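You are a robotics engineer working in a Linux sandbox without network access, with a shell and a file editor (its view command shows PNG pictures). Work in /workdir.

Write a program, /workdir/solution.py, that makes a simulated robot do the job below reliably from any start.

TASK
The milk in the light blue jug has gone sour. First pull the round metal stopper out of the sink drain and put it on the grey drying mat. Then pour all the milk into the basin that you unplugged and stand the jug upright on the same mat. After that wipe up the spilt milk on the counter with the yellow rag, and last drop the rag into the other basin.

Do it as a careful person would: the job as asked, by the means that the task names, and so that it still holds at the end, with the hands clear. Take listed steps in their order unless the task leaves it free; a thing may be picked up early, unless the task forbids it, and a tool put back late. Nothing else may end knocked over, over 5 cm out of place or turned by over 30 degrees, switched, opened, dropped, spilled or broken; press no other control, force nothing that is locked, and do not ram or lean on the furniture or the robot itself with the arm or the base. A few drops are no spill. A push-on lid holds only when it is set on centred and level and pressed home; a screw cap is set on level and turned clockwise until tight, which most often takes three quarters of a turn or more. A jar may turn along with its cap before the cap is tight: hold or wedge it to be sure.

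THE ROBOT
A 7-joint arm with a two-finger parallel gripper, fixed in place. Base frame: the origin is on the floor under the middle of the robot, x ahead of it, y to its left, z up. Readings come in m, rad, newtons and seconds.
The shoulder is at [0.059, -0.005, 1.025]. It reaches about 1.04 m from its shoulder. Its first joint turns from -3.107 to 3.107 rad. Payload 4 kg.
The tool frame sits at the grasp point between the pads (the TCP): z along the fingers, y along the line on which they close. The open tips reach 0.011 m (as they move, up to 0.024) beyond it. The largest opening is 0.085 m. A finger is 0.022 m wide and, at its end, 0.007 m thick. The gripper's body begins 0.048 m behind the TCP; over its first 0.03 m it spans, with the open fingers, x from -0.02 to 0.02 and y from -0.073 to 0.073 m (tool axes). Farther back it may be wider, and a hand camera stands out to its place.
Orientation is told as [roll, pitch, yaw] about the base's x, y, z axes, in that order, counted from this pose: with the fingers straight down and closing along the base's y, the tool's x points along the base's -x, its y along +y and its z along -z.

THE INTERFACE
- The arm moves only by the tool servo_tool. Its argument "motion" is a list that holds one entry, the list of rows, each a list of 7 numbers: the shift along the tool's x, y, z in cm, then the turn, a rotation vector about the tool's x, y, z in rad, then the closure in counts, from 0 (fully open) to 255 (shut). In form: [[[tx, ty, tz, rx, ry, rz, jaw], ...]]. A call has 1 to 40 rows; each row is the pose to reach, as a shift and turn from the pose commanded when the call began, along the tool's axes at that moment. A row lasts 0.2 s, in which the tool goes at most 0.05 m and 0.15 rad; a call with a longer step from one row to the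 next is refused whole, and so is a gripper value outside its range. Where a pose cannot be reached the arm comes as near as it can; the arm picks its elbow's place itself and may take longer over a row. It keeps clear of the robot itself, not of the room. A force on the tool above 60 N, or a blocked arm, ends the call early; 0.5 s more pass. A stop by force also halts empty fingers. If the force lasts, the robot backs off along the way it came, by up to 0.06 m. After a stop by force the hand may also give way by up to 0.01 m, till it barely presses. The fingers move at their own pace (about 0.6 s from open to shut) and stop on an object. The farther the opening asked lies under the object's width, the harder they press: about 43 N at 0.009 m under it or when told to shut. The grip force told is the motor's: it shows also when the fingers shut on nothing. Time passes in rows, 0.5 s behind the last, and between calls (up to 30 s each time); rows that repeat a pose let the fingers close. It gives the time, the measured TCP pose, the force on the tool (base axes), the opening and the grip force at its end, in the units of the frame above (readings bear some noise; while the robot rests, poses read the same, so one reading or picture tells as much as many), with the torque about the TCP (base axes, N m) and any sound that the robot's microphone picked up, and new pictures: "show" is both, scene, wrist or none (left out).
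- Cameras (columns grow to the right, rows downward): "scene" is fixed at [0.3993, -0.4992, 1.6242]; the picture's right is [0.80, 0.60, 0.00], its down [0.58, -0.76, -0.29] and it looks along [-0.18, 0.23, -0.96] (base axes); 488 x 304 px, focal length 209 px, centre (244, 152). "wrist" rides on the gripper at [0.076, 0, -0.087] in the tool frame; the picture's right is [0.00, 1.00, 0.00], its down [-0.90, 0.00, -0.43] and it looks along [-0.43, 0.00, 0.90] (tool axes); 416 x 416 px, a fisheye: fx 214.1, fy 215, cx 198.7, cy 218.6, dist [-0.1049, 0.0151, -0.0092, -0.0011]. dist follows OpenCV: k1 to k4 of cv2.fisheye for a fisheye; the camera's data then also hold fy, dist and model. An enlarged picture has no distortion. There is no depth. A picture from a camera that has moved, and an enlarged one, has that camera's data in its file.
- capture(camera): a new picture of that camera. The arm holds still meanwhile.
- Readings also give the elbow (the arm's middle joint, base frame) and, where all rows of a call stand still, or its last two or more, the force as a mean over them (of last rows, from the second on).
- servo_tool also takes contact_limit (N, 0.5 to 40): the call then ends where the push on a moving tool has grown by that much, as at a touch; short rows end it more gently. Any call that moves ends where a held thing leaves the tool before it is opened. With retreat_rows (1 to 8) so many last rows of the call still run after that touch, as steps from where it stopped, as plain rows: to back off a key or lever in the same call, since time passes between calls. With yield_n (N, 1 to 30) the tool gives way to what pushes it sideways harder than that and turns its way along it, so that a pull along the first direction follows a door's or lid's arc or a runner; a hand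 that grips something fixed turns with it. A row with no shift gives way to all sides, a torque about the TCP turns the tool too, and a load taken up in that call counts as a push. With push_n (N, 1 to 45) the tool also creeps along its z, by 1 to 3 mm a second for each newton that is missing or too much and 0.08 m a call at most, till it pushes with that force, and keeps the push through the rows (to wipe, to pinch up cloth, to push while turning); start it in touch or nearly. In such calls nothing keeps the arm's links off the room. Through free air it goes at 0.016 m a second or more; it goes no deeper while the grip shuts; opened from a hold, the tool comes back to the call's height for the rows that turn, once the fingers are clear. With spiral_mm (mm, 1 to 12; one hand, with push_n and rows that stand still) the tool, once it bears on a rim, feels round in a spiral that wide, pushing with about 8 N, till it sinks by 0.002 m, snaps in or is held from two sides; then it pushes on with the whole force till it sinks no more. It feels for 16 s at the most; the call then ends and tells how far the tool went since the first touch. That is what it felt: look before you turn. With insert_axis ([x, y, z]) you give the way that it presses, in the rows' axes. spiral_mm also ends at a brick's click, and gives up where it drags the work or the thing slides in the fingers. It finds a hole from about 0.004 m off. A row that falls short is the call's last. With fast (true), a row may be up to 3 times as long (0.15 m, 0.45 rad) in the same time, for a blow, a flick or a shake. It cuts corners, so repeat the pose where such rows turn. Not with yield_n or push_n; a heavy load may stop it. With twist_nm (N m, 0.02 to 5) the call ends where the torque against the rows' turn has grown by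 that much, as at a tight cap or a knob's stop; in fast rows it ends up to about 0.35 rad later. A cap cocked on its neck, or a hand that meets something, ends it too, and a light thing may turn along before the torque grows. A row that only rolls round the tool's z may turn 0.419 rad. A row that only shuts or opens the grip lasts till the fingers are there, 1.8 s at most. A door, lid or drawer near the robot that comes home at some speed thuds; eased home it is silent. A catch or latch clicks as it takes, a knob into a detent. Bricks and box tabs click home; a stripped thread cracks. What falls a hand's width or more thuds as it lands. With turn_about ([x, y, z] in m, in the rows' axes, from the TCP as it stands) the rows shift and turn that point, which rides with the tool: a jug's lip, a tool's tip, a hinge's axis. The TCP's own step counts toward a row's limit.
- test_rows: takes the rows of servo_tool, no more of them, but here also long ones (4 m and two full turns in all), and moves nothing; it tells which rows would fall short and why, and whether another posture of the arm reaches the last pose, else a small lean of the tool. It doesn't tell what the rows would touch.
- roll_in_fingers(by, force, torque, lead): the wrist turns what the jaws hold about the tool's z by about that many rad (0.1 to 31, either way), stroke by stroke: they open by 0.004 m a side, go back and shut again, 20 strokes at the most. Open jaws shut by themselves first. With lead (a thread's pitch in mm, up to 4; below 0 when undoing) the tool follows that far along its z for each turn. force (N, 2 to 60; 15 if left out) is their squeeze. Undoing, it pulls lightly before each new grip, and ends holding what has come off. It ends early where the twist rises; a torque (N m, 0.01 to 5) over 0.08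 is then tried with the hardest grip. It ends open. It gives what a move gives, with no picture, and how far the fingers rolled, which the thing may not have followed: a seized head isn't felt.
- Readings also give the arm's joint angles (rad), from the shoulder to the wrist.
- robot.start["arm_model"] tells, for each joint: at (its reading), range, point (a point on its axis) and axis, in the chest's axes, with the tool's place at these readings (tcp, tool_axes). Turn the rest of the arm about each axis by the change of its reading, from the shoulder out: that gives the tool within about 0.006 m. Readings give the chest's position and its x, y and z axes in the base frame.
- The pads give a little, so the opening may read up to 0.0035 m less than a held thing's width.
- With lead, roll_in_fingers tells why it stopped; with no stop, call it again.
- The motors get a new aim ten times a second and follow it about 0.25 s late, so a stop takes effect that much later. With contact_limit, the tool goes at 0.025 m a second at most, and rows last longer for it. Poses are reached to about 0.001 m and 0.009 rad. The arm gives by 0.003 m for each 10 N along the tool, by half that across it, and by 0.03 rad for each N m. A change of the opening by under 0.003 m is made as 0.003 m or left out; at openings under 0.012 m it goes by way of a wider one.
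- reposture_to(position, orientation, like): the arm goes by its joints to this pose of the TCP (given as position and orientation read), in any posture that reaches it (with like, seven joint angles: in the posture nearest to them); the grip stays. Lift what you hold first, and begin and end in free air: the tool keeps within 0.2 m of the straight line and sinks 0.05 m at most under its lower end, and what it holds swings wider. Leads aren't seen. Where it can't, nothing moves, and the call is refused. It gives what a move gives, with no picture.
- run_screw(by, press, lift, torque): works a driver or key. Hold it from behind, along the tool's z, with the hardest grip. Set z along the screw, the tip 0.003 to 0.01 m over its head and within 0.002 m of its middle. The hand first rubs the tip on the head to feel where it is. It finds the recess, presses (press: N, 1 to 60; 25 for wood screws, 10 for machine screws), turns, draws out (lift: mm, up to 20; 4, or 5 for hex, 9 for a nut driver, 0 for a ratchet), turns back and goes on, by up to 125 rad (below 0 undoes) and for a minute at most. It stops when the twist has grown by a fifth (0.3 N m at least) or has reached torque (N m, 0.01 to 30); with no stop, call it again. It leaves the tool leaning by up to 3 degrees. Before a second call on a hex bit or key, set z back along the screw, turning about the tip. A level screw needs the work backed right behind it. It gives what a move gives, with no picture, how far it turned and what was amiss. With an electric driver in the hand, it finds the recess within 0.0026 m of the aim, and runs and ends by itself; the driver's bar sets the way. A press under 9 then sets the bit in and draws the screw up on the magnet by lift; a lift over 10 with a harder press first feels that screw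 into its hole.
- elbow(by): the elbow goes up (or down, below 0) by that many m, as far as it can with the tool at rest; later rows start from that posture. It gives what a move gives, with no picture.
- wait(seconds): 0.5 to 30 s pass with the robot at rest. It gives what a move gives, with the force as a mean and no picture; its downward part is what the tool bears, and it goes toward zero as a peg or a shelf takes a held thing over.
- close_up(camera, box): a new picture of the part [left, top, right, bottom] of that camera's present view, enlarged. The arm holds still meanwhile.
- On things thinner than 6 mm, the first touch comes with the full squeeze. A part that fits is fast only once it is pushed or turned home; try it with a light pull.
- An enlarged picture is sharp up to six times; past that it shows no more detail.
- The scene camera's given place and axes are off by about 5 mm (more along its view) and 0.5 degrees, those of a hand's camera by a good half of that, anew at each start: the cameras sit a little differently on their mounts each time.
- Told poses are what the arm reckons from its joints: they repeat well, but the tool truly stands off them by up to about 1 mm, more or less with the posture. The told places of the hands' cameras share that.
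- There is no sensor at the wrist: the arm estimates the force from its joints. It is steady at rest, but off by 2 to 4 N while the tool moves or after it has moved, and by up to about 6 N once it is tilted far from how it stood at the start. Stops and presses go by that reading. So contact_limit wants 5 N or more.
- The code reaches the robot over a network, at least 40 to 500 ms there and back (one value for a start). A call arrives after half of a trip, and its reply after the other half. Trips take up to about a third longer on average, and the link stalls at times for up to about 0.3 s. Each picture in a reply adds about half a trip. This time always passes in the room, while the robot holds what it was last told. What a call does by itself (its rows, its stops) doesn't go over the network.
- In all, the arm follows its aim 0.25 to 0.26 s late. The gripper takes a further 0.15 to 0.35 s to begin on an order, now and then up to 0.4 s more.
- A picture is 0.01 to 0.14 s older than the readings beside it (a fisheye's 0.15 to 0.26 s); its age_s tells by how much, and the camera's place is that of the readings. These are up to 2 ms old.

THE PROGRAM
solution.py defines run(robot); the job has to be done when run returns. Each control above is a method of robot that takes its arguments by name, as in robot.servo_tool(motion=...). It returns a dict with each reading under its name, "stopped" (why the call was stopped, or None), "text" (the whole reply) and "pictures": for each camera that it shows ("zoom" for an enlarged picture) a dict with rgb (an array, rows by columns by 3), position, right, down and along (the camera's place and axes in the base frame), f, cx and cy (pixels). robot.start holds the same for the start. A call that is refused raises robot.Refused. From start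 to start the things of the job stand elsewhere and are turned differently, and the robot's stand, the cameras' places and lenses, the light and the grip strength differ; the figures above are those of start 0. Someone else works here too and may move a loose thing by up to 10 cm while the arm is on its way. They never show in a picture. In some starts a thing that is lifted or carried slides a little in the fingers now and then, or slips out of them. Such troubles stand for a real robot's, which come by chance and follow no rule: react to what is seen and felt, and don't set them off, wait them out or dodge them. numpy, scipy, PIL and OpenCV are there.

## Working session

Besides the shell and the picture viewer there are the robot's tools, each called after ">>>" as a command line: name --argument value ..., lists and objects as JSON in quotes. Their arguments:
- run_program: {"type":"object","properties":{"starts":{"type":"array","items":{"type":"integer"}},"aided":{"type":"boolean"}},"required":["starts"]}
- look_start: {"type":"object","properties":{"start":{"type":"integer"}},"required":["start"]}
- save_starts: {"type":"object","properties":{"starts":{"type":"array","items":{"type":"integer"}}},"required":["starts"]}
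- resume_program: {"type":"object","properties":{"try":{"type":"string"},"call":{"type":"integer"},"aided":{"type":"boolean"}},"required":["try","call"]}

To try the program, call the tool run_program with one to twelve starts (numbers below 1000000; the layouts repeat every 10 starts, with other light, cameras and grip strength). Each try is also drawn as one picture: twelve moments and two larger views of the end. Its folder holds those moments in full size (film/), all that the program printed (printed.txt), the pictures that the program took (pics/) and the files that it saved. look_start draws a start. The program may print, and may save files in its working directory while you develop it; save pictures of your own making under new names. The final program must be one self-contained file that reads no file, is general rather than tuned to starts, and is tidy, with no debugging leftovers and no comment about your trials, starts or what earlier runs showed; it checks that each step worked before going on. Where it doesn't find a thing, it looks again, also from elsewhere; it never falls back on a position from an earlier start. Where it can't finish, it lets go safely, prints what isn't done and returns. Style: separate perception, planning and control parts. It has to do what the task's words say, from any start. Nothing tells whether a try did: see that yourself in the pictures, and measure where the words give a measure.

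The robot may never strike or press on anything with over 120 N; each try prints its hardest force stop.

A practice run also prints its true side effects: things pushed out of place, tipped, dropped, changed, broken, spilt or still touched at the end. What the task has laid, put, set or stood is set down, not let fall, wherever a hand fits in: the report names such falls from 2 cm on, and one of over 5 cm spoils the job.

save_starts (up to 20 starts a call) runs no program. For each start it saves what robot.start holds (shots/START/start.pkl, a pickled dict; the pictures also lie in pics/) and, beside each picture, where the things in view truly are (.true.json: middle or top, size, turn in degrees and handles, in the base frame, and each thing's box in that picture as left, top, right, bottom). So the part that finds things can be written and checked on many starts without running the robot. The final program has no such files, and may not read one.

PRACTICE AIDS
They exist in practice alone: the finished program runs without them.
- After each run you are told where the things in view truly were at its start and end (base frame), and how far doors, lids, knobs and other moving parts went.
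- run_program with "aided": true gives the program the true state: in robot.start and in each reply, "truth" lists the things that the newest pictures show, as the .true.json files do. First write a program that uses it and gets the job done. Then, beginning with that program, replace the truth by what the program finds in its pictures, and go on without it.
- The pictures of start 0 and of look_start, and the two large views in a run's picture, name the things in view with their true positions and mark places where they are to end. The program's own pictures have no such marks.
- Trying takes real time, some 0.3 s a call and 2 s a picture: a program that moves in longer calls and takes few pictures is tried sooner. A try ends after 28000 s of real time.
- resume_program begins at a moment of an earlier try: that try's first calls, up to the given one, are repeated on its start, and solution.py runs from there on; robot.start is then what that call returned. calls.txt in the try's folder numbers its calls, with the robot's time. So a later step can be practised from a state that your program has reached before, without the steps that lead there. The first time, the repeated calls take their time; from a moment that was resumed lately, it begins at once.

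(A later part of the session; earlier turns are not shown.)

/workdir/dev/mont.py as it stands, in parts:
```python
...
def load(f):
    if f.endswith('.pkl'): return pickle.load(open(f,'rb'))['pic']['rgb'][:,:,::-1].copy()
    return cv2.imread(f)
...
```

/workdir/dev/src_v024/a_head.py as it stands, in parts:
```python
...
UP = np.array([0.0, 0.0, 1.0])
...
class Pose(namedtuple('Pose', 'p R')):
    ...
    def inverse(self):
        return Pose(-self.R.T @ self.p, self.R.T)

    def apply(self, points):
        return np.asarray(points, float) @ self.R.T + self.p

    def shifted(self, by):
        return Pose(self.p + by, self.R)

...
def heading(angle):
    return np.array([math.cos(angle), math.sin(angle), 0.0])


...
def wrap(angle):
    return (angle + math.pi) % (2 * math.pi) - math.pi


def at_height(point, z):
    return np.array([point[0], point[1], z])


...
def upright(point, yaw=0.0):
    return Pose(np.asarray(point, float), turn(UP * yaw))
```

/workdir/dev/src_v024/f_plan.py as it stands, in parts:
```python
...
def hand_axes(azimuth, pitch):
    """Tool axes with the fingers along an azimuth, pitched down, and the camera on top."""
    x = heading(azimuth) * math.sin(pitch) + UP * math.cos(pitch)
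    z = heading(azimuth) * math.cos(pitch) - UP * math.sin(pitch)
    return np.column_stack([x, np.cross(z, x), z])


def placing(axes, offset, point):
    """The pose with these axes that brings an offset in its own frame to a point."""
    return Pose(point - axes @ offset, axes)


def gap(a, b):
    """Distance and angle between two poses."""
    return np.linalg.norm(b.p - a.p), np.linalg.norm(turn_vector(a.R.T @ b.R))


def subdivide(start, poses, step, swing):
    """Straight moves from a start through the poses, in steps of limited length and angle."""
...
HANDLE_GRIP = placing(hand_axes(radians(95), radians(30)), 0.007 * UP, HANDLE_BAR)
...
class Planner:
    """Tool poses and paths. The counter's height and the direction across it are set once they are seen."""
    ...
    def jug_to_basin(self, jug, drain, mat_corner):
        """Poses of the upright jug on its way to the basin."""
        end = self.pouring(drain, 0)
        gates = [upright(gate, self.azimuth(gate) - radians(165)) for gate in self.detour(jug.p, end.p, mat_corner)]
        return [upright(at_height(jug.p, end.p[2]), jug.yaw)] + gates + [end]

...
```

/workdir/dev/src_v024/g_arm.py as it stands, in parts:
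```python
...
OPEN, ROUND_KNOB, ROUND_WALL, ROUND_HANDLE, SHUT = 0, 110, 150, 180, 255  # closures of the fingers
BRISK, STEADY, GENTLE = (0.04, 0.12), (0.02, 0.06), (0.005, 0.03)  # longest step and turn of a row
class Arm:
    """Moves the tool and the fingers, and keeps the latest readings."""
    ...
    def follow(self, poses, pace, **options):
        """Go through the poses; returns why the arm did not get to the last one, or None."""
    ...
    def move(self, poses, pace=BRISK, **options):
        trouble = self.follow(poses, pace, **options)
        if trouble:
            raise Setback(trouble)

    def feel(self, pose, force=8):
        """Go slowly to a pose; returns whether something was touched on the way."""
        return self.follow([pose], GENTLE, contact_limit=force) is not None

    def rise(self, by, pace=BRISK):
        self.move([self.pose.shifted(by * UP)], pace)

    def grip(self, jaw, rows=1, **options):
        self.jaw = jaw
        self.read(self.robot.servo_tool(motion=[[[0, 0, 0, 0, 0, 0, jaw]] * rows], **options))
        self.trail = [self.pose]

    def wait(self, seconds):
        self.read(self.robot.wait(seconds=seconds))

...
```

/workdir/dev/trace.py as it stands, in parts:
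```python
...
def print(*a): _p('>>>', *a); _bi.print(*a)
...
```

```bash
cd /workdir; sed -n 283,423p src/h_job.py; sed -n 38,56p src/d_things.py; cat dev/build.sh dev/trace.py dev/ed.py
```

```text
    # The rag

    def wipe(self):
        if self.spill is None:
            self.spill = self.locate_spill()
        if not self.arm.holding:
            self.take_rag()
        self.wipe_up()

    def locate_spill(self):
        spill = find_spill(self.search(), self.counter_grid(0.003))
        if spill is not None:
            spill = find_spill(self.look_twice(spill.mean(0)), Grid(spill.mean(0), 0.2, 0.002))
        if spill is None:
            raise Setback('the spilt milk was not found')
        return spill

    def take_rag(self):
        arm, plan = self.arm, self.plan
        arm.jaw = self.release = OPEN
        rag = None if self.rag is None else find_rag(self.look_twice(self.rag), plan.counter)
        if rag is None:
            raise self.not_found('the rag')
        self.rag = rag.mean(0)
        grasp = plan.rag_grasp(rag, (self.drain, self.other_drain))
        view = self.look_from(Pose(at_height(grasp.p, plan.counter + 0.12), grasp.R))
        if not shows_rag(view, self.rag):
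            raise Setback('the rag is not where it was')
        arm.move([grasp.shifted(0.06 * UP)])
        arm.feel(grasp.shifted(-0.01 * UP))
        arm.grip(SHUT, rows=8, push_n=8)
        arm.rise(0.03, GENTLE)
        arm.rise(plan.counter + 0.12 - arm.pose.p[2], STEADY)
        if not arm.holding:
            raise Setback('the fingers missed the rag')

    def carry_rag(self, goal):
        way = self.plan.rag_way(self.arm.pose.p, goal.p, self.stopper_spot())
        try:
            self.arm.move(way)
            self.take_posture(way[-1])
            self.arm.move([goal])
        finally:
            self.rag = at_height(self.arm.pose.p, self.plan.counter)

    def wipe_up(self):
        """Wipe over the spill again and again, until a further pass makes no difference and no milk shows."""
        arm, plan = self.arm, self.plan
        middle = self.spill.mean(0)
        watch = plan.looking_past(middle, self.drain)
        self.carry_rag(watch)
        self.rag = middle
        before = self.look()
        for number in range(6):
            path = plan.wiping(self.spill, number)
            first = Pose(middle, path[0].R) if number == 0 else path[0]
            arm.move([first.shifted(0.17 * UP), first.shifted(0.055 * UP)])
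            arm.feel(first.shifted(0.015 * UP), 6)
            if number == 0:
                arm.wait(2)
            arm.move([Pose(at_height(pose.p, arm.pose.p[2]), pose.R) for pose in path], STEADY, push_n=5)
            arm.move([plan.reaching(at_height(arm.pose.p, watch.p[2])), watch])
            after = self.look()
            if not arm.holding:
                raise Setback('the rag slipped from the fingers')
            if number and darkening(before, after, self.spill) < 0.07:
                left = milk_left([after, self.look_from(watch.shifted(-0.08 * UP))], self.spill)
                if not left:
                    return
                self.spill = np.concatenate([self.spill] + left)
            before = after
        raise Setback('milk still shows on the counter')

    def drop_rag(self):
        arm = self.arm
        if not arm.holding and not self.rag_is_in_basin():
            self.take_rag()
        if arm.holding:
            drop = self.plan.rag_drop(self.other_drain, self.drain)
            self.carry_rag(drop.shifted(0.22 * UP))
            arm.move([drop], STEADY)
            arm.grip(ROUND_KNOB)
            self.rag = at_height(drop.p, self.other_drain[2])
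            arm.rise(0.2, STEADY)
            if not self.rag_is_in_basin():
                raise Setback('the rag is not in the other basin')

    def rag_is_in_basin(self):
        floor = at_height(self.plan.rag_drop(self.other_drain, self.drain).p, self.other_drain[2])
        rag = find_rag(self.look_twice(floor), self.plan.counter)
        if rag is None:
            return False
        self.rag = rag.mean(0)
        return self.rag[2] < self.plan.counter - 0.09 and apart(self.rag, self.other_drain) < 0.19

    # Setbacks

    def attempt(self, step, times):
        """Try a step until it passes its checks, getting clear after each setback."""
        for _ in range(times):
            try:
                step()
                return True
            except (Setback, self.arm.robot.Refused) as trouble:
                print(f'Setback: {trouble}')
                self.get_clear(keep_rag=True)
        return False

    def get_clear(self, keep_rag=False):
        """Set down what is held where it was taken, and withdraw the hand into free air."""
        arm = self.arm
        if not (keep_rag and arm.holding and self.release == OPEN):
            if arm.holding:
                *way, source = way_back(arm.pose, arm.trail)
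                astray = arm.follow(way[:-2], STEADY)
                arm.feel(arm.pose.shifted(-0.3 * UP) if astray else source)
            arm.grip(self.release)
        back = arm.pose.shifted(-0.06 * arm.pose.R[:, 2])
        if arm.pose.p[2] < self.plan.clear_height:
            arm.follow([back, Pose(at_height(back.p, max(back.p[2], self.plan.clear_height)), back.R)], STEADY)

    def park(self):
        self.arm.follow([self.plan.perch(self.plan.azimuth(self.arm.pose.p))], BRISK)


def run(robot):
    job = Job(robot)
    steps = ((job.find_things, 3, 'find the sink and the mat'),
             (job.unplug, 5, 'put the stopper on the mat'),
             (job.empty_jug, 7, 'pour the milk away and stand the jug on the mat'),
             (job.wipe, 5, 'wipe up the spilt milk'),
             (job.drop_rag, 4, 'drop the rag into the other basin'))
    for index, (step, times, _) in enumerate(steps):
        if not job.attempt(step, times):
            job.get_clear()
            print('Not done: ' + '; '.join(name for *_, name in steps[index:]) + '.')
            break
    else:
        print('All steps are done.')
    job.park()
    rgb, seen = view.top_down(grid)
    ring = seen & (np.abs(grid.distances(point) - STOPPER_RADIUS - 0.016) < 0.003)
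    return ring.any() and mat_coloured(rgb, 1.5)[ring].mean() > 0.5


def white_patches(views, grid, least):
    """Masks of the patches that are much whiter than the stone in most views, the largest first."""
    def is_white(rgb, stone):
        red, blue = tint(rgb, 0.002 / grid.cell)
        light = blur(brightness(rgb), 0.002 / grid.cell) / np.median(brightness(rgb)[stone])
        return morph((light > 1.7) & (red - blue < 0.22) & (blue - red < 0.4), cv2.MORPH_OPEN, 0.004 / grid.cell)

    shown, passed = surface_votes(views, grid, is_white)
    return blobs((passed >= 2) & (passed >= 0.55 * shown), least / grid.cell ** 2)


def find_spill(views, grid):
    """Points of the largest compact white patch that has bare stone all round it, or None."""
    shown, stony = surface_votes(views, grid, lambda rgb, stone: stone)
#!/bin/bash
cd /workdir; cat src/[a-z]_*.py > solution.py
for f in "$@"; do cat dev/$f.py >> solution.py; done
python -c "import ast,sys; ast.parse(open('/workdir/solution.py').read())" && wc -l solution.py


# ---- development trace ----
import pickle as _pk, builtins as _bi, time as _time
_log = open('log.txt', 'w')
np.set_printoptions(precision=4, suppress=True, linewidth=220)
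def _p(*a): _bi.print(*a, file=_log, flush=True)
def print(*a): _p('>>>', *a); _bi.print(*a)
_state = dict(n=0, truth=None, last=None)
_read = Arm.read
def _rd(self, reply):
    _state['last'] = reply
    return _read(self, reply)
Arm.read = _rd
def _picture(self):
    self.wait(0.5)
    d = self.robot.capture(camera='wrist'); _state['truth'] = d.get('truth')
    return d['pictures']['wrist']
Arm.picture = _picture
def _tr(name):
    for t in _state['truth'] or []:
        if t['name'] == name: return t
def _look(self):
    pic = self.arm.picture()
    view = View(pic, self.arm.pose, self.arm.width, self.white); view.pose = view.pose @ self.mount
    _state['n'] += 1
    _pk.dump(dict(pic=pic, p=self.arm.pose.p, R=self.arm.pose.R, w=self.arm.width, white=self.white, mount=tuple(self.mount), truth=_state['truth'], stage=list(_stack)), open('v%03d.pkl' % _state['n'], 'wb'))
    _p('   look', _state['n'])
    return view
Job.look = _look
_stack = []
def _wrapm(cls, name, post=None):
    f = getattr(cls, name)
    def g(self, *a, **k):
        _stack.append(name); _p('#', name, 't', _state['last']['clock'])
        try: r = f(self, *a, **k)
        finally: _stack.pop()
        if post: post(self, r, *a)
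        return r
    setattr(cls, name, g)
def _ft(self, r):
    _p('  mount', self.mount.p, turn_vector(self.mount.R), 'counter %.4f' % self.plan.counter, 'white', self.white, 'drains', self.drain, self.other_drain, 'inward %.1f' % np.degrees(self.plan.inward), 'spot', self.stopper_spot())
_wrapm(Job, 'find_things', _ft)
_wrapm(Job, 'note_loose_things', lambda s, r, v: _p('  jugs', s.jug_places, 'rag', s.rag))
_wrapm(Job, 'stopper_is_on_mat', lambda s, r: _p('  stopper', r, s.stopper, 'true', (_tr('sink stopper') or {}).get('centre')))
for _n in 'take_stopper put_stopper_on_mat turn_jug take_jug pour put_jug_on_mat take_rag wipe_up drop_rag get_clear locate_spill'.split(): _wrapm(Job, _n)
_wrapm(Job, 'locate_jug', lambda s, r: _p('  full', r[1]))
_wrapm(Job, 'rag_is_in_basin', lambda s, r: _p('  rag', r, s.rag))
def _wrapf(name, post):
    f = globals()[name]
    def g(*a, **k):
        r = f(*a, **k); post(r, *a, **k); return r
    globals()[name] = g
def _jug(r, view, pose, reaches=None, may_tilt=False):
    if reaches is not None and reaches[0] not in (0.008,) and not may_tilt: return
    t = _tr('milk jug'); extra = ''
    if t:
        y = radians(t['yaw']); p = np.array(t['centre']) - 0.011 * heading(y); p[2] = t['foot_top_z'][0]
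        extra = 'err %s yaw %.1f truetilt %s' % (np.round(upright(np.zeros(3), y).inverse().apply(r.pose.p - p) * 1000, 1), np.degrees(wrap(r.pose.yaw - y)), t['tilt'])
    _p('  jugfit', r.pose.p, 'yaw %.1f tilt %.1f q %.2f' % (np.degrees(r.pose.yaw), np.degrees(r.pose.tilt), r.quality), extra)
_wrapf('refine_jug', _jug); _wrapf('fit_standing_jug', _jug)
_wrapf('find_drains', lambda r, *a: _p('  drains', [(d.point, round(d.roundness,2), round(d.shine,2)) for d in r]))
_wrapf('find_stopper', lambda r, *a, **k: _p('  find_stopper', r))
_wrapf('find_rag', lambda r, *a: _p('  find_rag', None if r is None else (r.mean(0), len(r)), 'true', (_tr('yellow rag') or {}).get('centre')))
_wrapf('find_spill', lambda r, v, g: _p('  find_spill', None if r is None else (r.mean(0).round(3), round(len(r) * g.cell ** 2 * 1e4, 1))))
_wrapf('milk_left', lambda r, *a: _p('  milk_left', [(x.mean(0).round(3), len(x)) for x in r]))
_wrapf('darkening', lambda r, *a: _p('  darkening %.3f' % r))
_follow = Arm.follow
def _fl(self, poses, pace, **k):
    r = _follow(self, poses, pace, **k); d = _state['last']
    _p('    mv', k or '', d['position'], 'F', d['force'], 'w', d['width'], 'q', np.round(self.joints, 2).tolist(), (r or '')[:70])
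    return r
Arm.follow = _fl
_grip = Arm.grip
def _gr(self, jaw, *a, **k):
    _grip(self, jaw, *a, **k); d = _state['last']; _p('    grip', jaw, k or '', d['position'], 'F', d['force'], 'w', d['width'], 'g', d['grasp_force'], d['stopped'] or '')
Arm.grip = _gr
_rp = Arm.reposture
def _rpo(self, pose, joints):
    q = self.joints; _rp(self, pose, joints); _p('    REPOSTURE', q.round(2), '->', self.joints.round(2))
Arm.reposture = _rpo
def sub(f,a,b):
    f='/workdir/'+f; s=open(f).read(); assert s.count(a)==1,(f,a[:60],s.count(a)); open(f,'w').write(s.replace(a,b))
def between(f,a,b,new):
    f='/workdir/'+f; s=open(f).read(); i=s.index(a); j=s.index(b,i) if b else len(s); open(f,'w').write(s[:i]+new+s[j:])
```

```bash
cd /workdir; python3 - <<'E'
import json
for k in ('102','106'):
    j=json.load(open('runs/025_start90212/pics/%s_wrist.json'%k)); print(j)
E
cat > dev/x2.py <<'E'


import pickle
np.set_printoptions(precision=4, suppress=True, linewidth=220)
def true_jug(reply):
    for t in reply.get('truth') or []:
        if t['name'] == 'milk jug': return t
def run(robot):
    s = robot.start
    print({k: v for k, v in s.items() if k not in ('pictures', 'truth', 'text', 'arm_model')})
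    print(true_jug(s))
    r = robot.wait(seconds=0.5)
    print(r['text'])
    r = robot.capture(camera='scene'); print(true_jug(r))
    r = robot.capture(camera='wrist'); print(true_jug(r))
E
dev/build.sh x2
```

```text
{'position': [0.4558, 0.1152, 1.1009], 'right': [-0.7964, -0.6048, 0.0008], 'down': [-0.4978, 0.6547, -0.5687], 'along': [0.3435, -0.4534, -0.8225], 'f': 214.1, 'cx': 198.7, 'cy': 218.6, 'fy': 215.0, 'dist': [-0.1049, 0.0151, -0.0092, -0.0011], 'model': 'fisheye', 'age_s': 0.203}
{'position': [0.3694, -0.3761, 1.1421], 'right': [-0.8541, 0.5199, -0.0105], 'down': [0.435, 0.7033, -0.5623], 'along': [-0.285, -0.4849, -0.8269], 'f': 214.1, 'cx': 198.7, 'cy': 218.6, 'fy': 215.0, 'dist': [-0.1049, 0.0151, -0.0092, -0.0011], 'model': 'fisheye', 'age_s': 0.215}
1505 solution.py
```

>>> resume_program --try "025_start90212" --call 83 --aided true

```text
start 90212: the program ran to its end; ended at 167 s after 3 calls; force stops 0; side effects: milk jug tipped; spilled 10 ml or g; milk jug is still touched; something was spilt; picture: runs/026_start90212/film.png
truly, at the start (base frame, m): sink stopper middle [0.451, -0.493, 0.742], turned -45.0 degrees; drying mat middle [0.867, -0.059, 0.917], turned -46.0 degrees; milk jug middle [0.549, 0.107, 0.975], turned -52.0 degrees; washing-up sink middle [0.451, -0.493, 0.811], turned -45.0 degrees; yellow rag middle [0.246, -0.566, 0.915], its own corners [[0.169, -0.528, 0.884], [0.278, -0.639, 0.881], [0.324, -0.602, 0.896], [0.215, -0.49, 0.894]], 47% lying open; disposer sink middle [0.171, -0.772, 0.824], turned -45.0 degrees; loofah scrubber middle [0.33, -0.646, 0.938]
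truly, at the end (base frame, m): drying mat middle [0.867, -0.059, 0.917], turned -46.0 degrees; milk jug middle [0.358, -0.438, 0.973], turned 106.0 degrees; washing-up sink middle [0.451, -0.493, 0.811], turned -45.0 degrees; yellow rag middle [0.246, -0.566, 0.915], its own corners [[0.169, -0.528, 0.884], [0.278, -0.639, 0.881], [0.324, -0.602, 0.896], [0.215, -0.49, 0.894]], 47% lying open; disposer sink middle [0.171, -0.772, 0.824], turned -45.0 degrees; loofah scrubber middle [0.33, -0.646, 0.938]; faucet spout middle [0.453, -0.784, 1.008], turned to 33.0 degrees (shut -45.0, open 45.0); faucet lever middle [0.466, -0.783, 1.063], turned to -0.0 degrees (shut 0.0, open 28.0); blue scrub pad middle [0.697, -0.615, 1.013]; sponge caddy middle [0.698, -0.613, 0.967], turned -45.0 degrees; faucet mixer middle [0.533, -0.801, 1.014], turned to 30.0 degrees (shut -40.0, open 40.0)
truly, parts that move: faucet lever turns from 0 (shut) to 28 (open) degrees: -0 at the start, -0 to -0 on the way, -0 at the end; faucet spout turns from -45 (shut) to 45 (open) degrees: 33 at the start, 33 to 33 on the way, 33 at the end; faucet mixer turns from -40 (shut) to 40 (open) degrees: 30 at the start, 30 to 30 on the way, 30 at the end; first sink cabinet door turns from 0 (shut) to 90 (open) degrees: 0 at the start, 0 to 0 on the way, 0 at the end; disposer plate turns from 0 (shut) to 360 (open) degrees: 0 at the start, 0 to 0 on the way, 0 at the end; narrow drawer slides from 0 (shut) to 420 (open) mm: 0 at the start, 0 to 0 on the way, 0 at the end
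{'stopped': None, 'clock': 165.0, 'position': [0.3517, -0.4089, 1.0332], 'orientation': [-0.019, 1.042, 1.007], 'force': [3.5, 2.2, -1.5], 'wrist_torque': [0.18, -0.06, -0.05], 'width': 0.0109, 'grasp_force': 20.9, 'joint angles': [0.112, 0.646, 0.803, 1.712, 0.709, 1.035, -1.953], 'elbow': [0.3159, 0.0221, 1.3579], "joints allow a turn about the tool's z of": [2.618, -5.236], 'chest position': [-0.0001, 0.0001, 1.0246], 'chest axes': [[1.0, 0.0, 0.0], [0.0, 1.0, 0.0001], [0.0, -0.0001, 1.0]]}
{'name': 'milk jug', 'centre': [0.358, -0.438, 0.973], 'size': [0.137, 0.092, 0.12], 'yaw': 106.0, 'tilt': 71, 'foot_top_z': [0.877, 1.069], 'handles': [[0.348, -0.415, 1.029]]}
clock: 166.2
position: [0.3518, -0.4089, 1.0331]
orientation: [-0.019, 1.042, 1.007]
force: [3.6, 2.2, -1.5]
mean force: [3.51, 2.21, -1.51]
wrist_torque: [0.17, -0.05, -0.06]
width: 0.0109
grasp_force: 20.6
joint angles: [0.112, 0.646, 0.803, 1.712, 0.709, 1.035, -1.953]
elbow: [0.3158, 0.0211, 1.358]
chest position: [-0.0001, 0.0001, 1.0246]
chest axes: [[1.0, 0.0, 0.0], [0.0, 1.0, 0.0001], [0.0, -0.0001, 1.0]]
{'name': 'milk jug', 'centre': [0.358, -0.438, 0.973], 'size': [0.137, 0.092, 0.12], 'yaw': 106.0, 'tilt': 71, 'foot_top_z': [0.877, 1.068], 'handles': [[0.348, -0.415, 1.029]]}
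{'name': 'milk jug', 'centre': [0.358, -0.438, 0.973], 'size': [0.137, 0.092, 0.12], 'yaw': 106.0, 'tilt': 71, 'foot_top_z': [0.877, 1.068], 'handles': [[0.348, -0.415, 1.029]]}
```

```bash
cd /workdir; for d in runs/019_* runs/023_*; do [ -f $d/log.txt ] && echo $d $(grep "grip 255" $d/log.txt | sed 's/.* w \([0-9.]*\) g \([0-9.]*\).*/\1:\2/' | tr '\n' ' '); done; cat > dev/x2.py <<'E'


import pickle
np.set_printoptions(precision=4, suppress=True, linewidth=220)
def true_jug(reply):
    for t in reply.get('truth') or []:
        if t['name'] == 'milk jug': return t
def show(r, tag=''):
    print(tag, r['clock'], r['position'], r['orientation'], 'F', r['force'], 'T', r['wrist_torque'], 'w', r['width'], 'g', r['grasp_force'], r['stopped'] or '')
def run(robot):
    plan = Planner(robot.start); arm = Arm(robot, plan); arm.jaw = SHUT
    rd = arm.read
    def read(r): show(r); return rd(r)
    arm.read = read
    arm.wait(0.5)
    t = true_jug(robot.capture(camera='wrist')); print(t)
    plan.counter, plan.inward = 0.915, radians(-45)
    y = radians(t['yaw']); p = np.array(t['centre']) - 0.011 * heading(y); p[2] = t['foot_top_z'][0]
    jug = upright(p, y); grip = jug.inverse() @ arm.pose
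    print('grip', grip.p, gap(grip, HANDLE_GRIP))
    way = plan.jug_to_basin(jug, np.array([0.451, -0.493, 0.742]), np.array([0.644, -0.06, 0.935]))
    rows = subdivide(arm.pose, [j @ grip for j in way], *STEADY)
    print(len(rows))
    for i in range(0, len(rows), 3):
        arm.move(rows[i:i + 3], (0.021, 0.07))
        t = true_jug(robot.capture(camera='wrist')); print('     ', t and (t['centre'], t['yaw'], t['tilt'], t['handles']))
E
dev/build.sh x2
```

```text
runs/019_start40 0.0212:22.9 0.0076:22.9 0.0084:21.9 0.0112:22.5 0.0092:22.2
runs/019_start41 0.0213:28.3 0.0076:28.6 0.0108:28.9 0.0112:29.0
runs/019_start42 0.0213:23.9 0.0073:23.1 0.0109:23.4 0.0088:23.1
runs/019_start43 0.0213:25.6 0.0075:25.8 0.0108:25.6 0.0111:24.5
runs/019_start44 0.0208:33.2 0.0076:32.9 0.0107:32.8 0.0088:31.9
runs/019_start45 0.0212:23.1 0.0112:22.3 0.0108:23.3 0.0083:22.6
runs/019_start46 0.0212:27.7 0.0068:27.5 0.0088:27.3 0.0108:27.3 0.0088:20.7
runs/019_start47 0.0211:30.3 0.0108:30.8 0.0079:28.3
runs/019_start48 0.0212:33.8 0.008:34.0 0.0084:33.3 0.0108:34.2 0.0084:32.6
runs/019_start49 0.0211:22.0 0.0067:21.5 0.0077:21.0 0.0108:22.0 0.0089:22.3
runs/023_start50 0.0212:24.7 0.006:24.6 0.0068:24.8 0.0108:24.8 0.0096:24.5
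runs/023_start51 0.0212:31.6 0.0072:31.8 0.0108:31.0 0.0076:30.6
runs/023_start52 0.0211:35.3 0.0079:35.5 0.0108:36.2 0.0084:33.3
runs/023_start53 0.0206:41.7 0.0063:42.1 0.0109:41.9 0.008:28.3
runs/023_start54 0.0208:23.7 0.0079:23.8 0.0108:24.6 0.0124:24.5
runs/023_start55 0.0211:39.5 0.0112:38.9 0.0108:39.2 0.0076:37.7
runs/023_start56 0.0212:40.5 0.0061:40.9 0.0079:40.9 0.0108:40.7 0.0083:34.4
runs/023_start57 0.0213:41.5 0.0108:42.4 0.0084:40.8
runs/023_start58 0.0213:36.8 0.0085:37.2 0.008:37.2 0.0107:37.1 0.0085:32.6
runs/023_start59 0.0209:27.1 0.0067:27.0 0.0077:26.9 0.0108:26.7 0.0089:27.1
1516 solution.py
```

>>> resume_program --try "025_start90212" --call 80 --aided true

```text
start 90212: the program ran to its end; ended at 177 s after 24 calls; force stops 0; side effects: milk jug tipped; spilled 13 ml or g; milk jug is still touched; something was spilt; picture: runs/027_start90212/film.png
truly, at the start (base frame, m): sink stopper middle [0.451, -0.493, 0.742], turned -45.0 degrees; drying mat middle [0.867, -0.059, 0.917], turned -46.0 degrees; milk jug middle [0.549, 0.107, 0.975], turned -52.0 degrees; washing-up sink middle [0.451, -0.493, 0.811], turned -45.0 degrees; yellow rag middle [0.246, -0.566, 0.915], its own corners [[0.169, -0.528, 0.884], [0.278, -0.639, 0.881], [0.324, -0.602, 0.896], [0.215, -0.49, 0.894]], 47% lying open; disposer sink middle [0.171, -0.772, 0.824], turned -45.0 degrees; loofah scrubber middle [0.33, -0.646, 0.938]
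truly, at the end (base frame, m): drying mat middle [0.867, -0.059, 0.917], turned -46.0 degrees; milk jug middle [0.349, -0.442, 0.976], turned 90.0 degrees; washing-up sink middle [0.451, -0.493, 0.811], turned -45.0 degrees; yellow rag middle [0.246, -0.566, 0.915], its own corners [[0.169, -0.528, 0.884], [0.278, -0.639, 0.881], [0.324, -0.602, 0.896], [0.215, -0.49, 0.894]], 47% lying open; disposer sink middle [0.171, -0.772, 0.824], turned -45.0 degrees; loofah scrubber middle [0.33, -0.646, 0.938]; faucet spout middle [0.453, -0.784, 1.008], turned to 33.0 degrees (shut -45.0, open 45.0); faucet lever middle [0.466, -0.783, 1.063], turned to -0.0 degrees (shut 0.0, open 28.0); blue scrub pad middle [0.697, -0.615, 1.013]; sponge caddy middle [0.698, -0.613, 0.967], turned -45.0 degrees; faucet mixer middle [0.533, -0.801, 1.014], turned to 30.0 degrees (shut -40.0, open 40.0)
truly, parts that move: faucet lever turns from 0 (shut) to 28 (open) degrees: -0 at the start, -0 to -0 on the way, -0 at the end; faucet spout turns from -45 (shut) to 45 (open) degrees: 33 at the start, 33 to 33 on the way, 33 at the end; faucet mixer turns from -40 (shut) to 40 (open) degrees: 30 at the start, 30 to 30 on the way, 30 at the end; first sink cabinet door turns from 0 (shut) to 90 (open) degrees: 0 at the start, 0 to 0 on the way, 0 at the end; disposer plate turns from 0 (shut) to 360 (open) degrees: 0 at the start, 0 to 0 on the way, 0 at the end; narrow drawer slides from 0 (shut) to 420 (open) mm: 0 at the start, 0 to 0 on the way, 0 at the end
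 157.0 [0.4789, 0.0845, 0.9924] [0.004, 1.049, 2.223] F [3.4, 2.1, -1.5] T [-0.13, 0.73, -0.17] w 0.0109 g 20.5 
{'name': 'milk jug', 'centre': [0.535, 0.111, 0.988], 'size': [0.137, 0.092, 0.12], 'yaw': -146.0, 'tilt': 2, 'foot_top_z': [0.925, 1.05], 'handles': [[0.484, 0.077, 0.994]]}
grip [ 0.0723 -0.0094  0.0674] (np.float64(0.006062638960751799), np.float64(0.03205370824836541))
31
 158.7 [0.479, 0.0844, 1.0388] [0.002, 1.049, 2.222] F [2.7, 3.6, -2.5] T [-0.21, 0.56, -0.25] w 0.0109 g 21.1 
      ([0.535, 0.11, 1.034], -146.0, 2, [[0.484, 0.076, 1.04]])
 160.4 [0.4794, 0.0458, 1.0387] [0.0, 1.046, 2.07] F [3.4, 1.5, 1.4] T [0.32, 0.45, 0.0] w 0.0109 g 20.5 
      ([0.532, 0.026, 0.991], 167.0, 43, [[0.483, 0.035, 1.027]])
 162.1 [0.4703, 0.0023, 1.0379] [0.002, 1.045, 1.914] F [0.6, 3.3, -1.9] T [0.19, 0.26, 0.18] w 0.0109 g 20.9 
      ([0.522, -0.021, 0.99], 163.0, 45, [[0.473, -0.009, 1.026]])
 163.9 [0.4553, -0.0535, 1.0389] [0.01, 1.059, 1.801] F [2.8, 2.3, -2.2] T [0.01, 0.18, 0.04] w 0.0109 g 21.0 
      ([0.502, -0.084, 0.99], 154.0, 46, [[0.457, -0.065, 1.028]])
 166.4 [0.4391, -0.1095, 1.0382] [0.003, 1.051, 1.67] F [-0.1, 4.3, 2.5] T [-0.35, -0.04, 0.06] w 0.0109 g 20.7 
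      ([0.484, -0.142, 0.99], 150.0, 49, [[0.44, -0.121, 1.027]])
 168.3 [0.4232, -0.1652, 1.0381] [0.002, 1.042, 1.534] F [3.0, 3.2, -1.2] T [0.05, 0.06, -0.05] w 0.0109 g 21.1 
      ([0.457, -0.183, 0.983], 157.0, 74, [[0.422, -0.173, 1.033]])
 170.2 [0.4068, -0.222, 1.0383] [-0.004, 1.051, 1.408] F [1.2, 2.1, 0.8] T [0.1, 0.02, 0.12] w 0.0109 g 21.2 
      ([0.438, -0.232, 0.986], 167.0, 86, [[0.405, -0.229, 1.037]])
 172.0 [0.3897, -0.277, 1.0379] [0.011, 1.051, 1.297] F [1.8, 3.9, -1.0] T [0.01, 0.03, 0.18] w 0.0109 g 20.8 
      ([0.419, -0.291, 0.985], 161.0, 87, [[0.387, -0.284, 1.037]])
 173.7 [0.3736, -0.3341, 1.0385] [0.009, 1.042, 1.164] F [1.5, 1.8, -0.2] T [0.2, -0.16, 0.04] w 0.0109 g 20.7 
      ([0.377, -0.368, 0.976], 100.0, 64, [[0.37, -0.342, 1.031]])
 175.4 [0.3577, -0.3888, 1.0386] [-0.002, 1.051, 1.03] F [2.1, 2.3, -1.9] T [0.01, -0.11, 0.06] w 0.0109 g 20.5 
      ([0.356, -0.424, 0.976], 93.0, 64, [[0.353, -0.396, 1.031]])
 176.7 [0.3515, -0.4079, 1.0383] [0.002, 1.047, 0.986] F [1.3, 1.9, -1.3] T [0.26, -0.17, 0.11] w 0.0109 g 20.6 
      ([0.349, -0.442, 0.976], 90.0, 64, [[0.346, -0.414, 1.031]])
```

```bash
cd /workdir; awk '$1>=64 && $1<=82 {printf "%s:%s:%s  ", $1,$2,$4}' runs/025_start90212/calls.txt; cat > dev/x3.py <<'E'


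np.set_printoptions(precision=1, suppress=True, linewidth=220)
def true_jug(robot):
    for t in robot.capture(camera='wrist').get('truth') or []:
        if t['name'] == 'milk jug': return t
def standing(t):
    y = radians(t['yaw']); p = np.array(t['centre']) - 0.011 * heading(y); p[2] = 0.915
    return upright(p, y)
def variant(az, pitch, z, deep):
    axes = hand_axes(radians(az), radians(pitch))
    return placing(axes, deep * UP, np.array([0.073, 0, z]))
def trial(robot, arm, name, G, jaw=SHUT, lift=0.02):
    jug = standing(true_jug(robot))
    at = (jug @ G).shifted(0.003 * jug.R[:, 0]); before = at.shifted(-0.06 * at.R[:, 2])
    arm.jaw = ROUND_HANDLE
    arm.move([before], STEADY)
    hit = arm.feel(at)
    arm.move([jug @ G], GENTLE)
    r = robot.servo_tool(motion=[[[0, 0, 0, 0, 0, 0, jaw]]]); arm.jaw = jaw; arm.read(r)
    home = arm.pose; grip = jug.inverse() @ home
    out = ['%s hit %d w %.4f g %.1f' % (name, hit, r['width'], r['grasp_force'])]
    def state():
        t = true_jug(robot); e = arm.pose @ grip.inverse()
        d = e.inverse().apply(np.array(t['centre'])) - [0.011, 0, 0.06]
        out.append('%s y%d t%d' % (np.round(d * 1000).astype(int), round(np.degrees(wrap(radians(t['yaw']) - e.yaw))), t['tilt']))
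    arm.rise(lift, GENTLE); state()
    up = arm.pose @ grip.inverse()
    away = upright(up.p + 0.05 * heading(jug.yaw + radians(60)), up.yaw - 0.16)
    for pace in (STEADY, STEADY, BRISK):
        arm.move([away @ grip], pace); arm.move([up @ grip], pace); state()
    arm.move([home], GENTLE); arm.grip(ROUND_HANDLE)
    arm.move([at], GENTLE); arm.move([before], STEADY)
    print(' | '.join(out))
def run(robot):
    plan = Planner(robot.start); arm = Arm(robot, plan); arm.jaw = ROUND_HANDLE
    for name, spec in TRIALS:
        try: trial(robot, arm, name + str(spec), variant(*spec[:4]), *spec[4:])
        except Exception as e: print(name, 'ERR', repr(e)); return
TRIALS = [('now', (95, 30, 0.059, 0.007))] * 4
E
dev/build.sh x3
```

```text
64:131.3:servo_tool  65:133.8:servo_tool  66:135.3:servo_tool  67:136.9:servo_tool  68:138.2:wait  69:138.4:capture  70:142.9:servo_tool  71:144.1:wait  72:144.3:capture  73:146.4:servo_tool  74:147.6:wait  75:147.9:capture  76:149.0:servo_tool  77:152.1:servo_tool  78:153.1:servo_tool  79:154.4:servo_tool  80:155.8:servo_tool  81:157.0:wait  82:157.2:capture  1530 solution.py
```

>>> resume_program --try "025_start90212" --call 76 --aided true

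```text
start 90212: the program ran to its end; ended at 245 s after 80 calls; force stops 0; side effects: none; picture: runs/028_start90212/film.png
truly, at the start (base frame, m): sink stopper middle [0.451, -0.493, 0.742], turned -45.0 degrees; drying mat middle [0.867, -0.059, 0.917], turned -46.0 degrees; milk jug middle [0.549, 0.107, 0.975], turned -52.0 degrees; washing-up sink middle [0.451, -0.493, 0.811], turned -45.0 degrees; yellow rag middle [0.246, -0.566, 0.915], its own corners [[0.169, -0.528, 0.884], [0.278, -0.639, 0.881], [0.324, -0.602, 0.896], [0.215, -0.49, 0.894]], 47% lying open; disposer sink middle [0.171, -0.772, 0.824], turned -45.0 degrees; loofah scrubber middle [0.33, -0.646, 0.938]
truly, at the end (base frame, m): sink stopper middle [0.644, -0.06, 0.935], turned -16.0 degrees; drying mat middle [0.867, -0.059, 0.917], turned -46.0 degrees; milk jug middle [0.534, 0.116, 0.975], turned -142.0 degrees; washing-up sink middle [0.451, -0.493, 0.811], turned -45.0 degrees; yellow rag middle [0.246, -0.566, 0.915], its own corners [[0.169, -0.528, 0.884], [0.278, -0.639, 0.881], [0.324, -0.602, 0.896], [0.215, -0.49, 0.894]], 47% lying open; disposer sink middle [0.171, -0.772, 0.824], turned -45.0 degrees; narrow drawer middle [0.528, 0.296, 0.765], slid to 0.0 (shut 0.0, open 0.42); glass candle middle [0.665, 0.368, 0.993], turned -45.0 degrees
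truly, parts that move: faucet lever turns from 0 (shut) to 28 (open) degrees: -0 at the start, -0 to -0 on the way, -0 at the end; faucet spout turns from -45 (shut) to 45 (open) degrees: 33 at the start, 33 to 33 on the way, 33 at the end; faucet mixer turns from -40 (shut) to 40 (open) degrees: 30 at the start, 30 to 30 on the way, 30 at the end; first sink cabinet door turns from 0 (shut) to 90 (open) degrees: 0 at the start, 0 to 0 on the way, 0 at the end; disposer plate turns from 0 (shut) to 360 (open) degrees: 0 at the start, 0 to 0 on the way, 0 at the end; narrow drawer slides from 0 (shut) to 420 (open) mm: 0 at the start, 0 to 0 on the way, 0 at the end
now(95, 30, 0.059, 0.007) hit 0 w 0.0109 g 20.8 | [ 2  0 -1] y0 t2 | [ 2  0 -1] y1 t2 | [ 2 -1 -1] y0 t2 | [ 2 -2 -1] y2 t2
now(95, 30, 0.059, 0.007) hit 0 w 0.0109 g 20.9 | [ 1  0 -1] y0 t2 | [ 1  0 -1] y1 t2 | [ 1 -1 -1] y1 t2 | [ 1 -1 -2] y1 t2
now(95, 30, 0.059, 0.007) hit 0 w 0.0109 g 20.5 | [ 1  0 -1] y1 t2 | [ 1  0 -1] y1 t2 | [ 1 -1 -2] y1 t3 | [ 1 -1 -2] y2 t3
now(95, 30, 0.059, 0.007) hit 0 w 0.0112 g 21.0 | [ 1  1 -2] y0 t2 | [ 1  1 -2] y0 t3 | [ 0  0 -2] y1 t3 | [ 1 -2 -2] y3 t3
```

```bash
cd /workdir; cat > dev/x4.py <<'E'


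np.set_printoptions(precision=1, suppress=True, linewidth=220)
def true_jug(robot):
    for t in robot.capture(camera='wrist').get('truth') or []:
        if t['name'] == 'milk jug': return t
def standing(t):
    y = radians(t['yaw']); p = np.array(t['centre']) - 0.011 * heading(y); p[2] = 0.915
    return upright(p, y)
def variant(az, pitch, z, deep):
    return placing(hand_axes(radians(az), radians(pitch)), deep * UP, np.array([0.073, 0, z]))
def run(robot):
    plan = Planner(robot.start); arm = Arm(robot, plan); arm.jaw = ROUND_HANDLE
    plan.counter, plan.inward = 0.915, radians(-45)
    G = variant(*SPEC); G0 = variant(95, *SPEC[1:])
    jug = standing(true_jug(robot))
    at = (jug @ G0).shifted(0.003 * jug.R[:, 0]); before = at.shifted(-0.06 * at.R[:, 2])
    arm.move([before], STEADY)
    hit = arm.feel(at)
    arm.move([jug @ G0], GENTLE)
    arm.grip(200)
    hit2 = arm.feel(jug @ G, 5)
    arm.grip(SHUT)
    grip = jug.inverse() @ arm.pose
    print(SPEC, 'hit', hit, hit2, 'w', arm.width)
    out = []
    def state():
        t = true_jug(robot); e = arm.pose @ grip.inverse()
        if not t: out.append('-'); return
        d = e.inverse().apply(np.array(t['handles'][0])) - [0.073, 0, 0.064]
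        out.append('%s y%d t%d w%.1f' % (np.round(d * 1000).astype(int), round(np.degrees(wrap(radians(t['yaw']) - e.yaw))), t['tilt'], arm.width * 1000))
    state()
    arm.rise(0.015, GENTLE); state()
    way = plan.jug_to_basin(arm.pose @ grip.inverse(), np.array([0.451, -0.493, 0.742]), np.array([0.644, -0.06, 0.935]))
    rows = subdivide(arm.pose, [j @ grip for j in way], *STEADY)
    for i in range(0, len(rows), 3):
        stop = arm.follow(rows[i:i + 3], (0.021, 0.07)); state()
        if stop: out.append(stop); break
    print(' | '.join(out))
SPEC = (78, 30, 0.059, 0.003)
E
dev/build.sh x4
```

```text
1530 solution.py
```

>>> resume_program --try "025_start90212" --call 76 --aided true

```text
start 90212: the program ran to its end; ended at 182 s after 32 calls; force stops 0; side effects: milk jug is still touched; picture: runs/029_start90212/film.png
truly, at the start (base frame, m): sink stopper middle [0.451, -0.493, 0.742], turned -45.0 degrees; drying mat middle [0.867, -0.059, 0.917], turned -46.0 degrees; milk jug middle [0.549, 0.107, 0.975], turned -52.0 degrees; washing-up sink middle [0.451, -0.493, 0.811], turned -45.0 degrees; yellow rag middle [0.246, -0.566, 0.915], its own corners [[0.169, -0.528, 0.884], [0.278, -0.639, 0.881], [0.324, -0.602, 0.896], [0.215, -0.49, 0.894]], 47% lying open; disposer sink middle [0.171, -0.772, 0.824], turned -45.0 degrees; loofah scrubber middle [0.33, -0.646, 0.938]
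truly, at the end (base frame, m): sink stopper middle [0.644, -0.06, 0.935], turned -16.0 degrees; drying mat middle [0.867, -0.059, 0.917], turned -46.0 degrees; milk jug middle [0.391, -0.458, 1.03], turned 137.0 degrees; washing-up sink middle [0.451, -0.493, 0.811], turned -45.0 degrees; yellow rag middle [0.246, -0.566, 0.915], its own corners [[0.169, -0.528, 0.884], [0.278, -0.639, 0.881], [0.324, -0.602, 0.896], [0.215, -0.49, 0.894]], 47% lying open; disposer sink middle [0.171, -0.772, 0.824], turned -45.0 degrees; loofah scrubber middle [0.33, -0.646, 0.938]; faucet spout middle [0.453, -0.784, 1.008], turned to 33.0 degrees (shut -45.0, open 45.0); faucet lever middle [0.466, -0.783, 1.063], turned to -0.0 degrees (shut 0.0, open 28.0); blue scrub pad middle [0.697, -0.615, 1.013]; sponge caddy middle [0.698, -0.613, 0.967], turned -45.0 degrees; faucet mixer middle [0.533, -0.801, 1.014], turned to 30.0 degrees (shut -40.0, open 40.0)
truly, parts that move: narrow drawer slides from 0 (shut) to 420 (open) mm: 0 at the start, 0 to 0 on the way, 0 at the end; faucet spout turns from -45 (shut) to 45 (open) degrees: 33 at the start, 33 to 33 on the way, 33 at the end; faucet lever turns from 0 (shut) to 28 (open) degrees: -0 at the start, -0 to -0 on the way, -0 at the end; faucet mixer turns from -40 (shut) to 40 (open) degrees: 30 at the start, 30 to 30 on the way, 30 at the end
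(78, 30, 0.059, 0.003) hit False True w 0.0109
[0 2 1] y-7 t0 w10.9 | [-1  2  1] y-7 t2 w10.9 | [-1  1  1] y-7 t0 w10.9 | [-1  2  0] y-7 t1 w10.9 | [-1  2  0] y-7 t1 w10.9 | [-1  2  1] y-6 t1 w10.9 | [-1  2  0] y-6 t1 w10.9 | [-1  1  1] y-6 t1 w10.9 | [0 3 0] y-7 t1 w10.9 | [-1  1  1] y-6 t1 w10.9 | [-1  2  1] y-6 t1 w10.9 | [-1  1  1] y-6 t1 w10.9 | [0 2 1] y-6 t1 w10.9
```

```bash
cd /workdir; sed -i 's/^SPEC = .*/SPEC = (95, 30, 0.059, 0.007)/' dev/x4.py; dev/build.sh x4
```

```text
1530 solution.py
```

>>> resume_program --try "025_start90212" --call 76 --aided true

```text
start 90212: the program ran to its end; ended at 179 s after 32 calls; force stops 0; side effects: milk jug is still touched; picture: runs/030_start90212/film.png
truly, at the start (base frame, m): sink stopper middle [0.451, -0.493, 0.742], turned -45.0 degrees; drying mat middle [0.867, -0.059, 0.917], turned -46.0 degrees; milk jug middle [0.549, 0.107, 0.975], turned -52.0 degrees; washing-up sink middle [0.451, -0.493, 0.811], turned -45.0 degrees; yellow rag middle [0.246, -0.566, 0.915], its own corners [[0.169, -0.528, 0.884], [0.278, -0.639, 0.881], [0.324, -0.602, 0.896], [0.215, -0.49, 0.894]], 47% lying open; disposer sink middle [0.171, -0.772, 0.824], turned -45.0 degrees; loofah scrubber middle [0.33, -0.646, 0.938]
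truly, at the end (base frame, m): drying mat middle [0.867, -0.059, 0.917], turned -46.0 degrees; milk jug middle [0.396, -0.448, 1.03], turned 146.0 degrees; washing-up sink middle [0.451, -0.493, 0.811], turned -45.0 degrees; yellow rag middle [0.246, -0.566, 0.915], its own corners [[0.169, -0.528, 0.884], [0.278, -0.639, 0.881], [0.324, -0.602, 0.896], [0.215, -0.49, 0.894]], 47% lying open; disposer sink middle [0.171, -0.772, 0.824], turned -45.0 degrees; loofah scrubber middle [0.33, -0.646, 0.938]; faucet spout middle [0.453, -0.784, 1.008], turned to 33.0 degrees (shut -45.0, open 45.0); faucet lever middle [0.466, -0.783, 1.063], turned to -0.0 degrees (shut 0.0, open 28.0); blue scrub pad middle [0.697, -0.615, 1.013]; sponge caddy middle [0.698, -0.613, 0.967], turned -45.0 degrees; faucet mixer middle [0.533, -0.801, 1.014], turned to 30.0 degrees (shut -40.0, open 40.0)
truly, parts that move: narrow drawer slides from 0 (shut) to 420 (open) mm: 0 at the start, 0 to 0 on the way, 0 at the end; faucet spout turns from -45 (shut) to 45 (open) degrees: 33 at the start, 33 to 33 on the way, 33 at the end; faucet lever turns from 0 (shut) to 28 (open) degrees: -0 at the start, -0 to -0 on the way, -0 at the end; faucet mixer turns from -40 (shut) to 40 (open) degrees: 30 at the start, 30 to 30 on the way, 30 at the end
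(95, 30, 0.059, 0.007) hit False False w 0.0109
[ 0 -1  1] y-1 t0 w10.9 | [1 0 1] y0 t2 w10.9 | [ 1 -1  2] y0 t1 w10.9 | [ 1 -1  1] y0 t2 w10.9 | [ 0 -1  1] y-1 t1 w10.9 | [ 1 -1  1] y0 t2 w10.9 | [ 1 -1  1] y2 t2 w10.9 | [ 1 -1  1] y2 t2 w10.9 | [1 0 1] y2 t2 w10.9 | [ 1 -1  0] y3 t2 w10.9 | [ 0 -1  1] y3 t2 w10.9 | [0 0 1] y2 t2 w10.9 | [ 1 -1  1] y2 t2 w10.9
```

```bash
cd /workdir; python3 - <<'E'
s=open('dev/x4.py').read()
i=s.index('def run(robot)')
s=s[:i]+'''def run(robot):
    plan = Planner(robot.start); arm = Arm(robot, plan); arm.jaw = SHUT
    plan.counter, plan.inward = 0.915, radians(-45)
    t = true_jug(robot); jug = standing(t); jug = upright(at_height(jug.p, 0.928), jug.yaw)
    grip = jug.inverse() @ arm.pose
    out = []
    def state(tag):
        r = robot.capture(camera='wrist'); t = [t for t in r['truth'] if t['name'] == 'milk jug'][0]; e = arm.pose @ grip.inverse()
        d = e.inverse().apply(np.array(t['handles'][0])) - [0.073, 0, 0.064]
        out.append('%s %s y%d t%d w%.1f' % (tag, np.round(d * 1000).astype(int), round(np.degrees(wrap(radians(t['yaw']) - e.yaw))), t['tilt'], arm.width * 1000))
    for _ in range(2): arm.wait(3); state('still')
    arm.rise(0.046, GENTLE); state('up')
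    for _ in range(2): arm.wait(3); state('still')
    way = plan.jug_to_basin(arm.pose @ grip.inverse(), np.array([0.451, -0.493, 0.742]), np.array([0.644, -0.06, 0.935]))
    rows = subdivide(arm.pose, [j @ grip for j in way], 0.004, 0.015)
    for i in range(0, 48, 4):
        arm.follow(rows[i:i + 4], (0.005, 0.02)); state('mv')
    for _ in range(3): arm.wait(3); state('still')
    print(' | '.join(out))
'''
open('dev/x5.py','w').write(s)
E
dev/build.sh x5
```

```text
1520 solution.py
```

>>> resume_program --try "025_start90212" --call 80 --aided true

```text
start 90212: the program ran to its end; ended at 212 s after 41 calls; force stops 0; side effects: milk jug tipped; spilled 5 ml or g; milk jug is still touched; something was spilt; picture: runs/031_start90212/film.png
truly, at the start (base frame, m): sink stopper middle [0.451, -0.493, 0.742], turned -45.0 degrees; drying mat middle [0.867, -0.059, 0.917], turned -46.0 degrees; milk jug middle [0.549, 0.107, 0.975], turned -52.0 degrees; washing-up sink middle [0.451, -0.493, 0.811], turned -45.0 degrees; yellow rag middle [0.246, -0.566, 0.915], its own corners [[0.169, -0.528, 0.884], [0.278, -0.639, 0.881], [0.324, -0.602, 0.896], [0.215, -0.49, 0.894]], 47% lying open; disposer sink middle [0.171, -0.772, 0.824], turned -45.0 degrees; loofah scrubber middle [0.33, -0.646, 0.938]
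truly, at the end (base frame, m): sink stopper middle [0.644, -0.06, 0.935], turned -16.0 degrees; drying mat middle [0.867, -0.059, 0.917], turned -46.0 degrees; milk jug middle [0.49, -0.111, 0.989], turned 155.0 degrees; washing-up sink middle [0.451, -0.493, 0.811], turned -45.0 degrees; yellow rag middle [0.246, -0.566, 0.915], its own corners [[0.169, -0.528, 0.884], [0.278, -0.639, 0.881], [0.324, -0.602, 0.896], [0.215, -0.49, 0.894]], 47% lying open; disposer sink middle [0.171, -0.772, 0.824], turned -45.0 degrees
truly, parts that move: narrow drawer slides from 0 (shut) to 420 (open) mm: 0 at the start, 0 to 0 on the way, 0 at the end
still [-1 -1  3] y0 t2 w10.9 | still [-1 -1  3] y0 t2 w10.9 | up [-1 -1  2] y0 t2 w10.9 | still [-1 -2  3] y0 t2 w10.9 | still [-1 -2  3] y0 t2 w10.9 | mv [-1 -1  3] y-1 t2 w10.9 | mv [ 0 -1 -5] y0 t3 w10.9 | mv [ 0 -6 -9] y-39 t44 w10.9 | mv [ 0 -5 -8] y-30 t48 w10.9 | mv [ 0 -6 -8] y-31 t48 w10.9 | mv [-1 -5 -7] y-31 t49 w10.9 | mv [ 0 -6 -8] y-32 t50 w10.9 | mv [ 0 -6 -7] y-30 t51 w10.9 | mv [ 0 -6 -7] y-31 t51 w10.9 | mv [ 0 -5 -7] y-30 t52 w10.9 | mv [ 0 -6 -7] y-31 t52 w10.9 | mv [ 0 -6 -7] y-30 t53 w10.9 | still [ 0 -6 -7] y-30 t53 w10.9 | still [ 0 -6 -7] y-30 t53 w10.9 | still [-1 -5 -7] y-30 t53 w10.9
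```

```bash
cd /workdir; sed -i "s/^TRIALS = .*/TRIALS = [('', (95, 30, z, 0.007)) for z in (0.067, 0.071, 0.075, 0.079)]/" dev/x3.py; dev/build.sh x3
```

```text
1530 solution.py
```

>>> resume_program --try "025_start90212" --call 76 --aided true

```text
start 90212: the program ran to its end; ended at 247 s after 80 calls; force stops 0; side effects: none; picture: runs/032_start90212/film.png
truly, at the start (base frame, m): sink stopper middle [0.451, -0.493, 0.742], turned -45.0 degrees; drying mat middle [0.867, -0.059, 0.917], turned -46.0 degrees; milk jug middle [0.549, 0.107, 0.975], turned -52.0 degrees; washing-up sink middle [0.451, -0.493, 0.811], turned -45.0 degrees; yellow rag middle [0.246, -0.566, 0.915], its own corners [[0.169, -0.528, 0.884], [0.278, -0.639, 0.881], [0.324, -0.602, 0.896], [0.215, -0.49, 0.894]], 47% lying open; disposer sink middle [0.171, -0.772, 0.824], turned -45.0 degrees; loofah scrubber middle [0.33, -0.646, 0.938]
truly, at the end (base frame, m): sink stopper middle [0.644, -0.06, 0.935], turned -16.0 degrees; drying mat middle [0.867, -0.059, 0.917], turned -46.0 degrees; milk jug middle [0.519, 0.07, 0.975], turned 164.0 degrees; washing-up sink middle [0.451, -0.493, 0.811], turned -45.0 degrees; yellow rag middle [0.246, -0.566, 0.915], its own corners [[0.169, -0.528, 0.884], [0.278, -0.639, 0.881], [0.324, -0.602, 0.896], [0.215, -0.49, 0.894]], 47% lying open; disposer sink middle [0.171, -0.772, 0.824], turned -45.0 degrees; narrow drawer middle [0.528, 0.296, 0.765], slid to 0.0 (shut 0.0, open 0.42); glass candle middle [0.665, 0.368, 0.993], turned -45.0 degrees
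truly, parts that move: narrow drawer slides from 0 (shut) to 420 (open) mm: 0 at the start, 0 to 0 on the way, 0 at the end
(95, 30, 0.067, 0.007) hit 0 w 0.0109 g 20.4 | [ 1 -1  0] y0 t2 | [ 1 -1  0] y0 t2 | [ 1 -1 -1] y0 t2 | [ 1 -2 -2] y1 t3
(95, 30, 0.071, 0.007) hit 0 w 0.0112 g 20.7 | [ 1  0 -1] y2 t1 | [ 2 -5  0] y5 t2 | [ 2 -5  0] y6 t2 | [ 2 -6  0] y7 t3
(95, 30, 0.075, 0.007) hit 0 w 0.0112 g 20.8 | [1 5 0] y3 t1 | [0 2 0] y6 t2 | [1 2 0] y6 t2 | [ 2  2 -1] y7 t2
(95, 30, 0.079, 0.007) hit 0 w 0.0140 g 21.0 | [3 2 0] y6 t1 | [3 4 0] y5 t2 | [3 4 0] y4 t2 | [ 20  50 -11] y-45 t14
```

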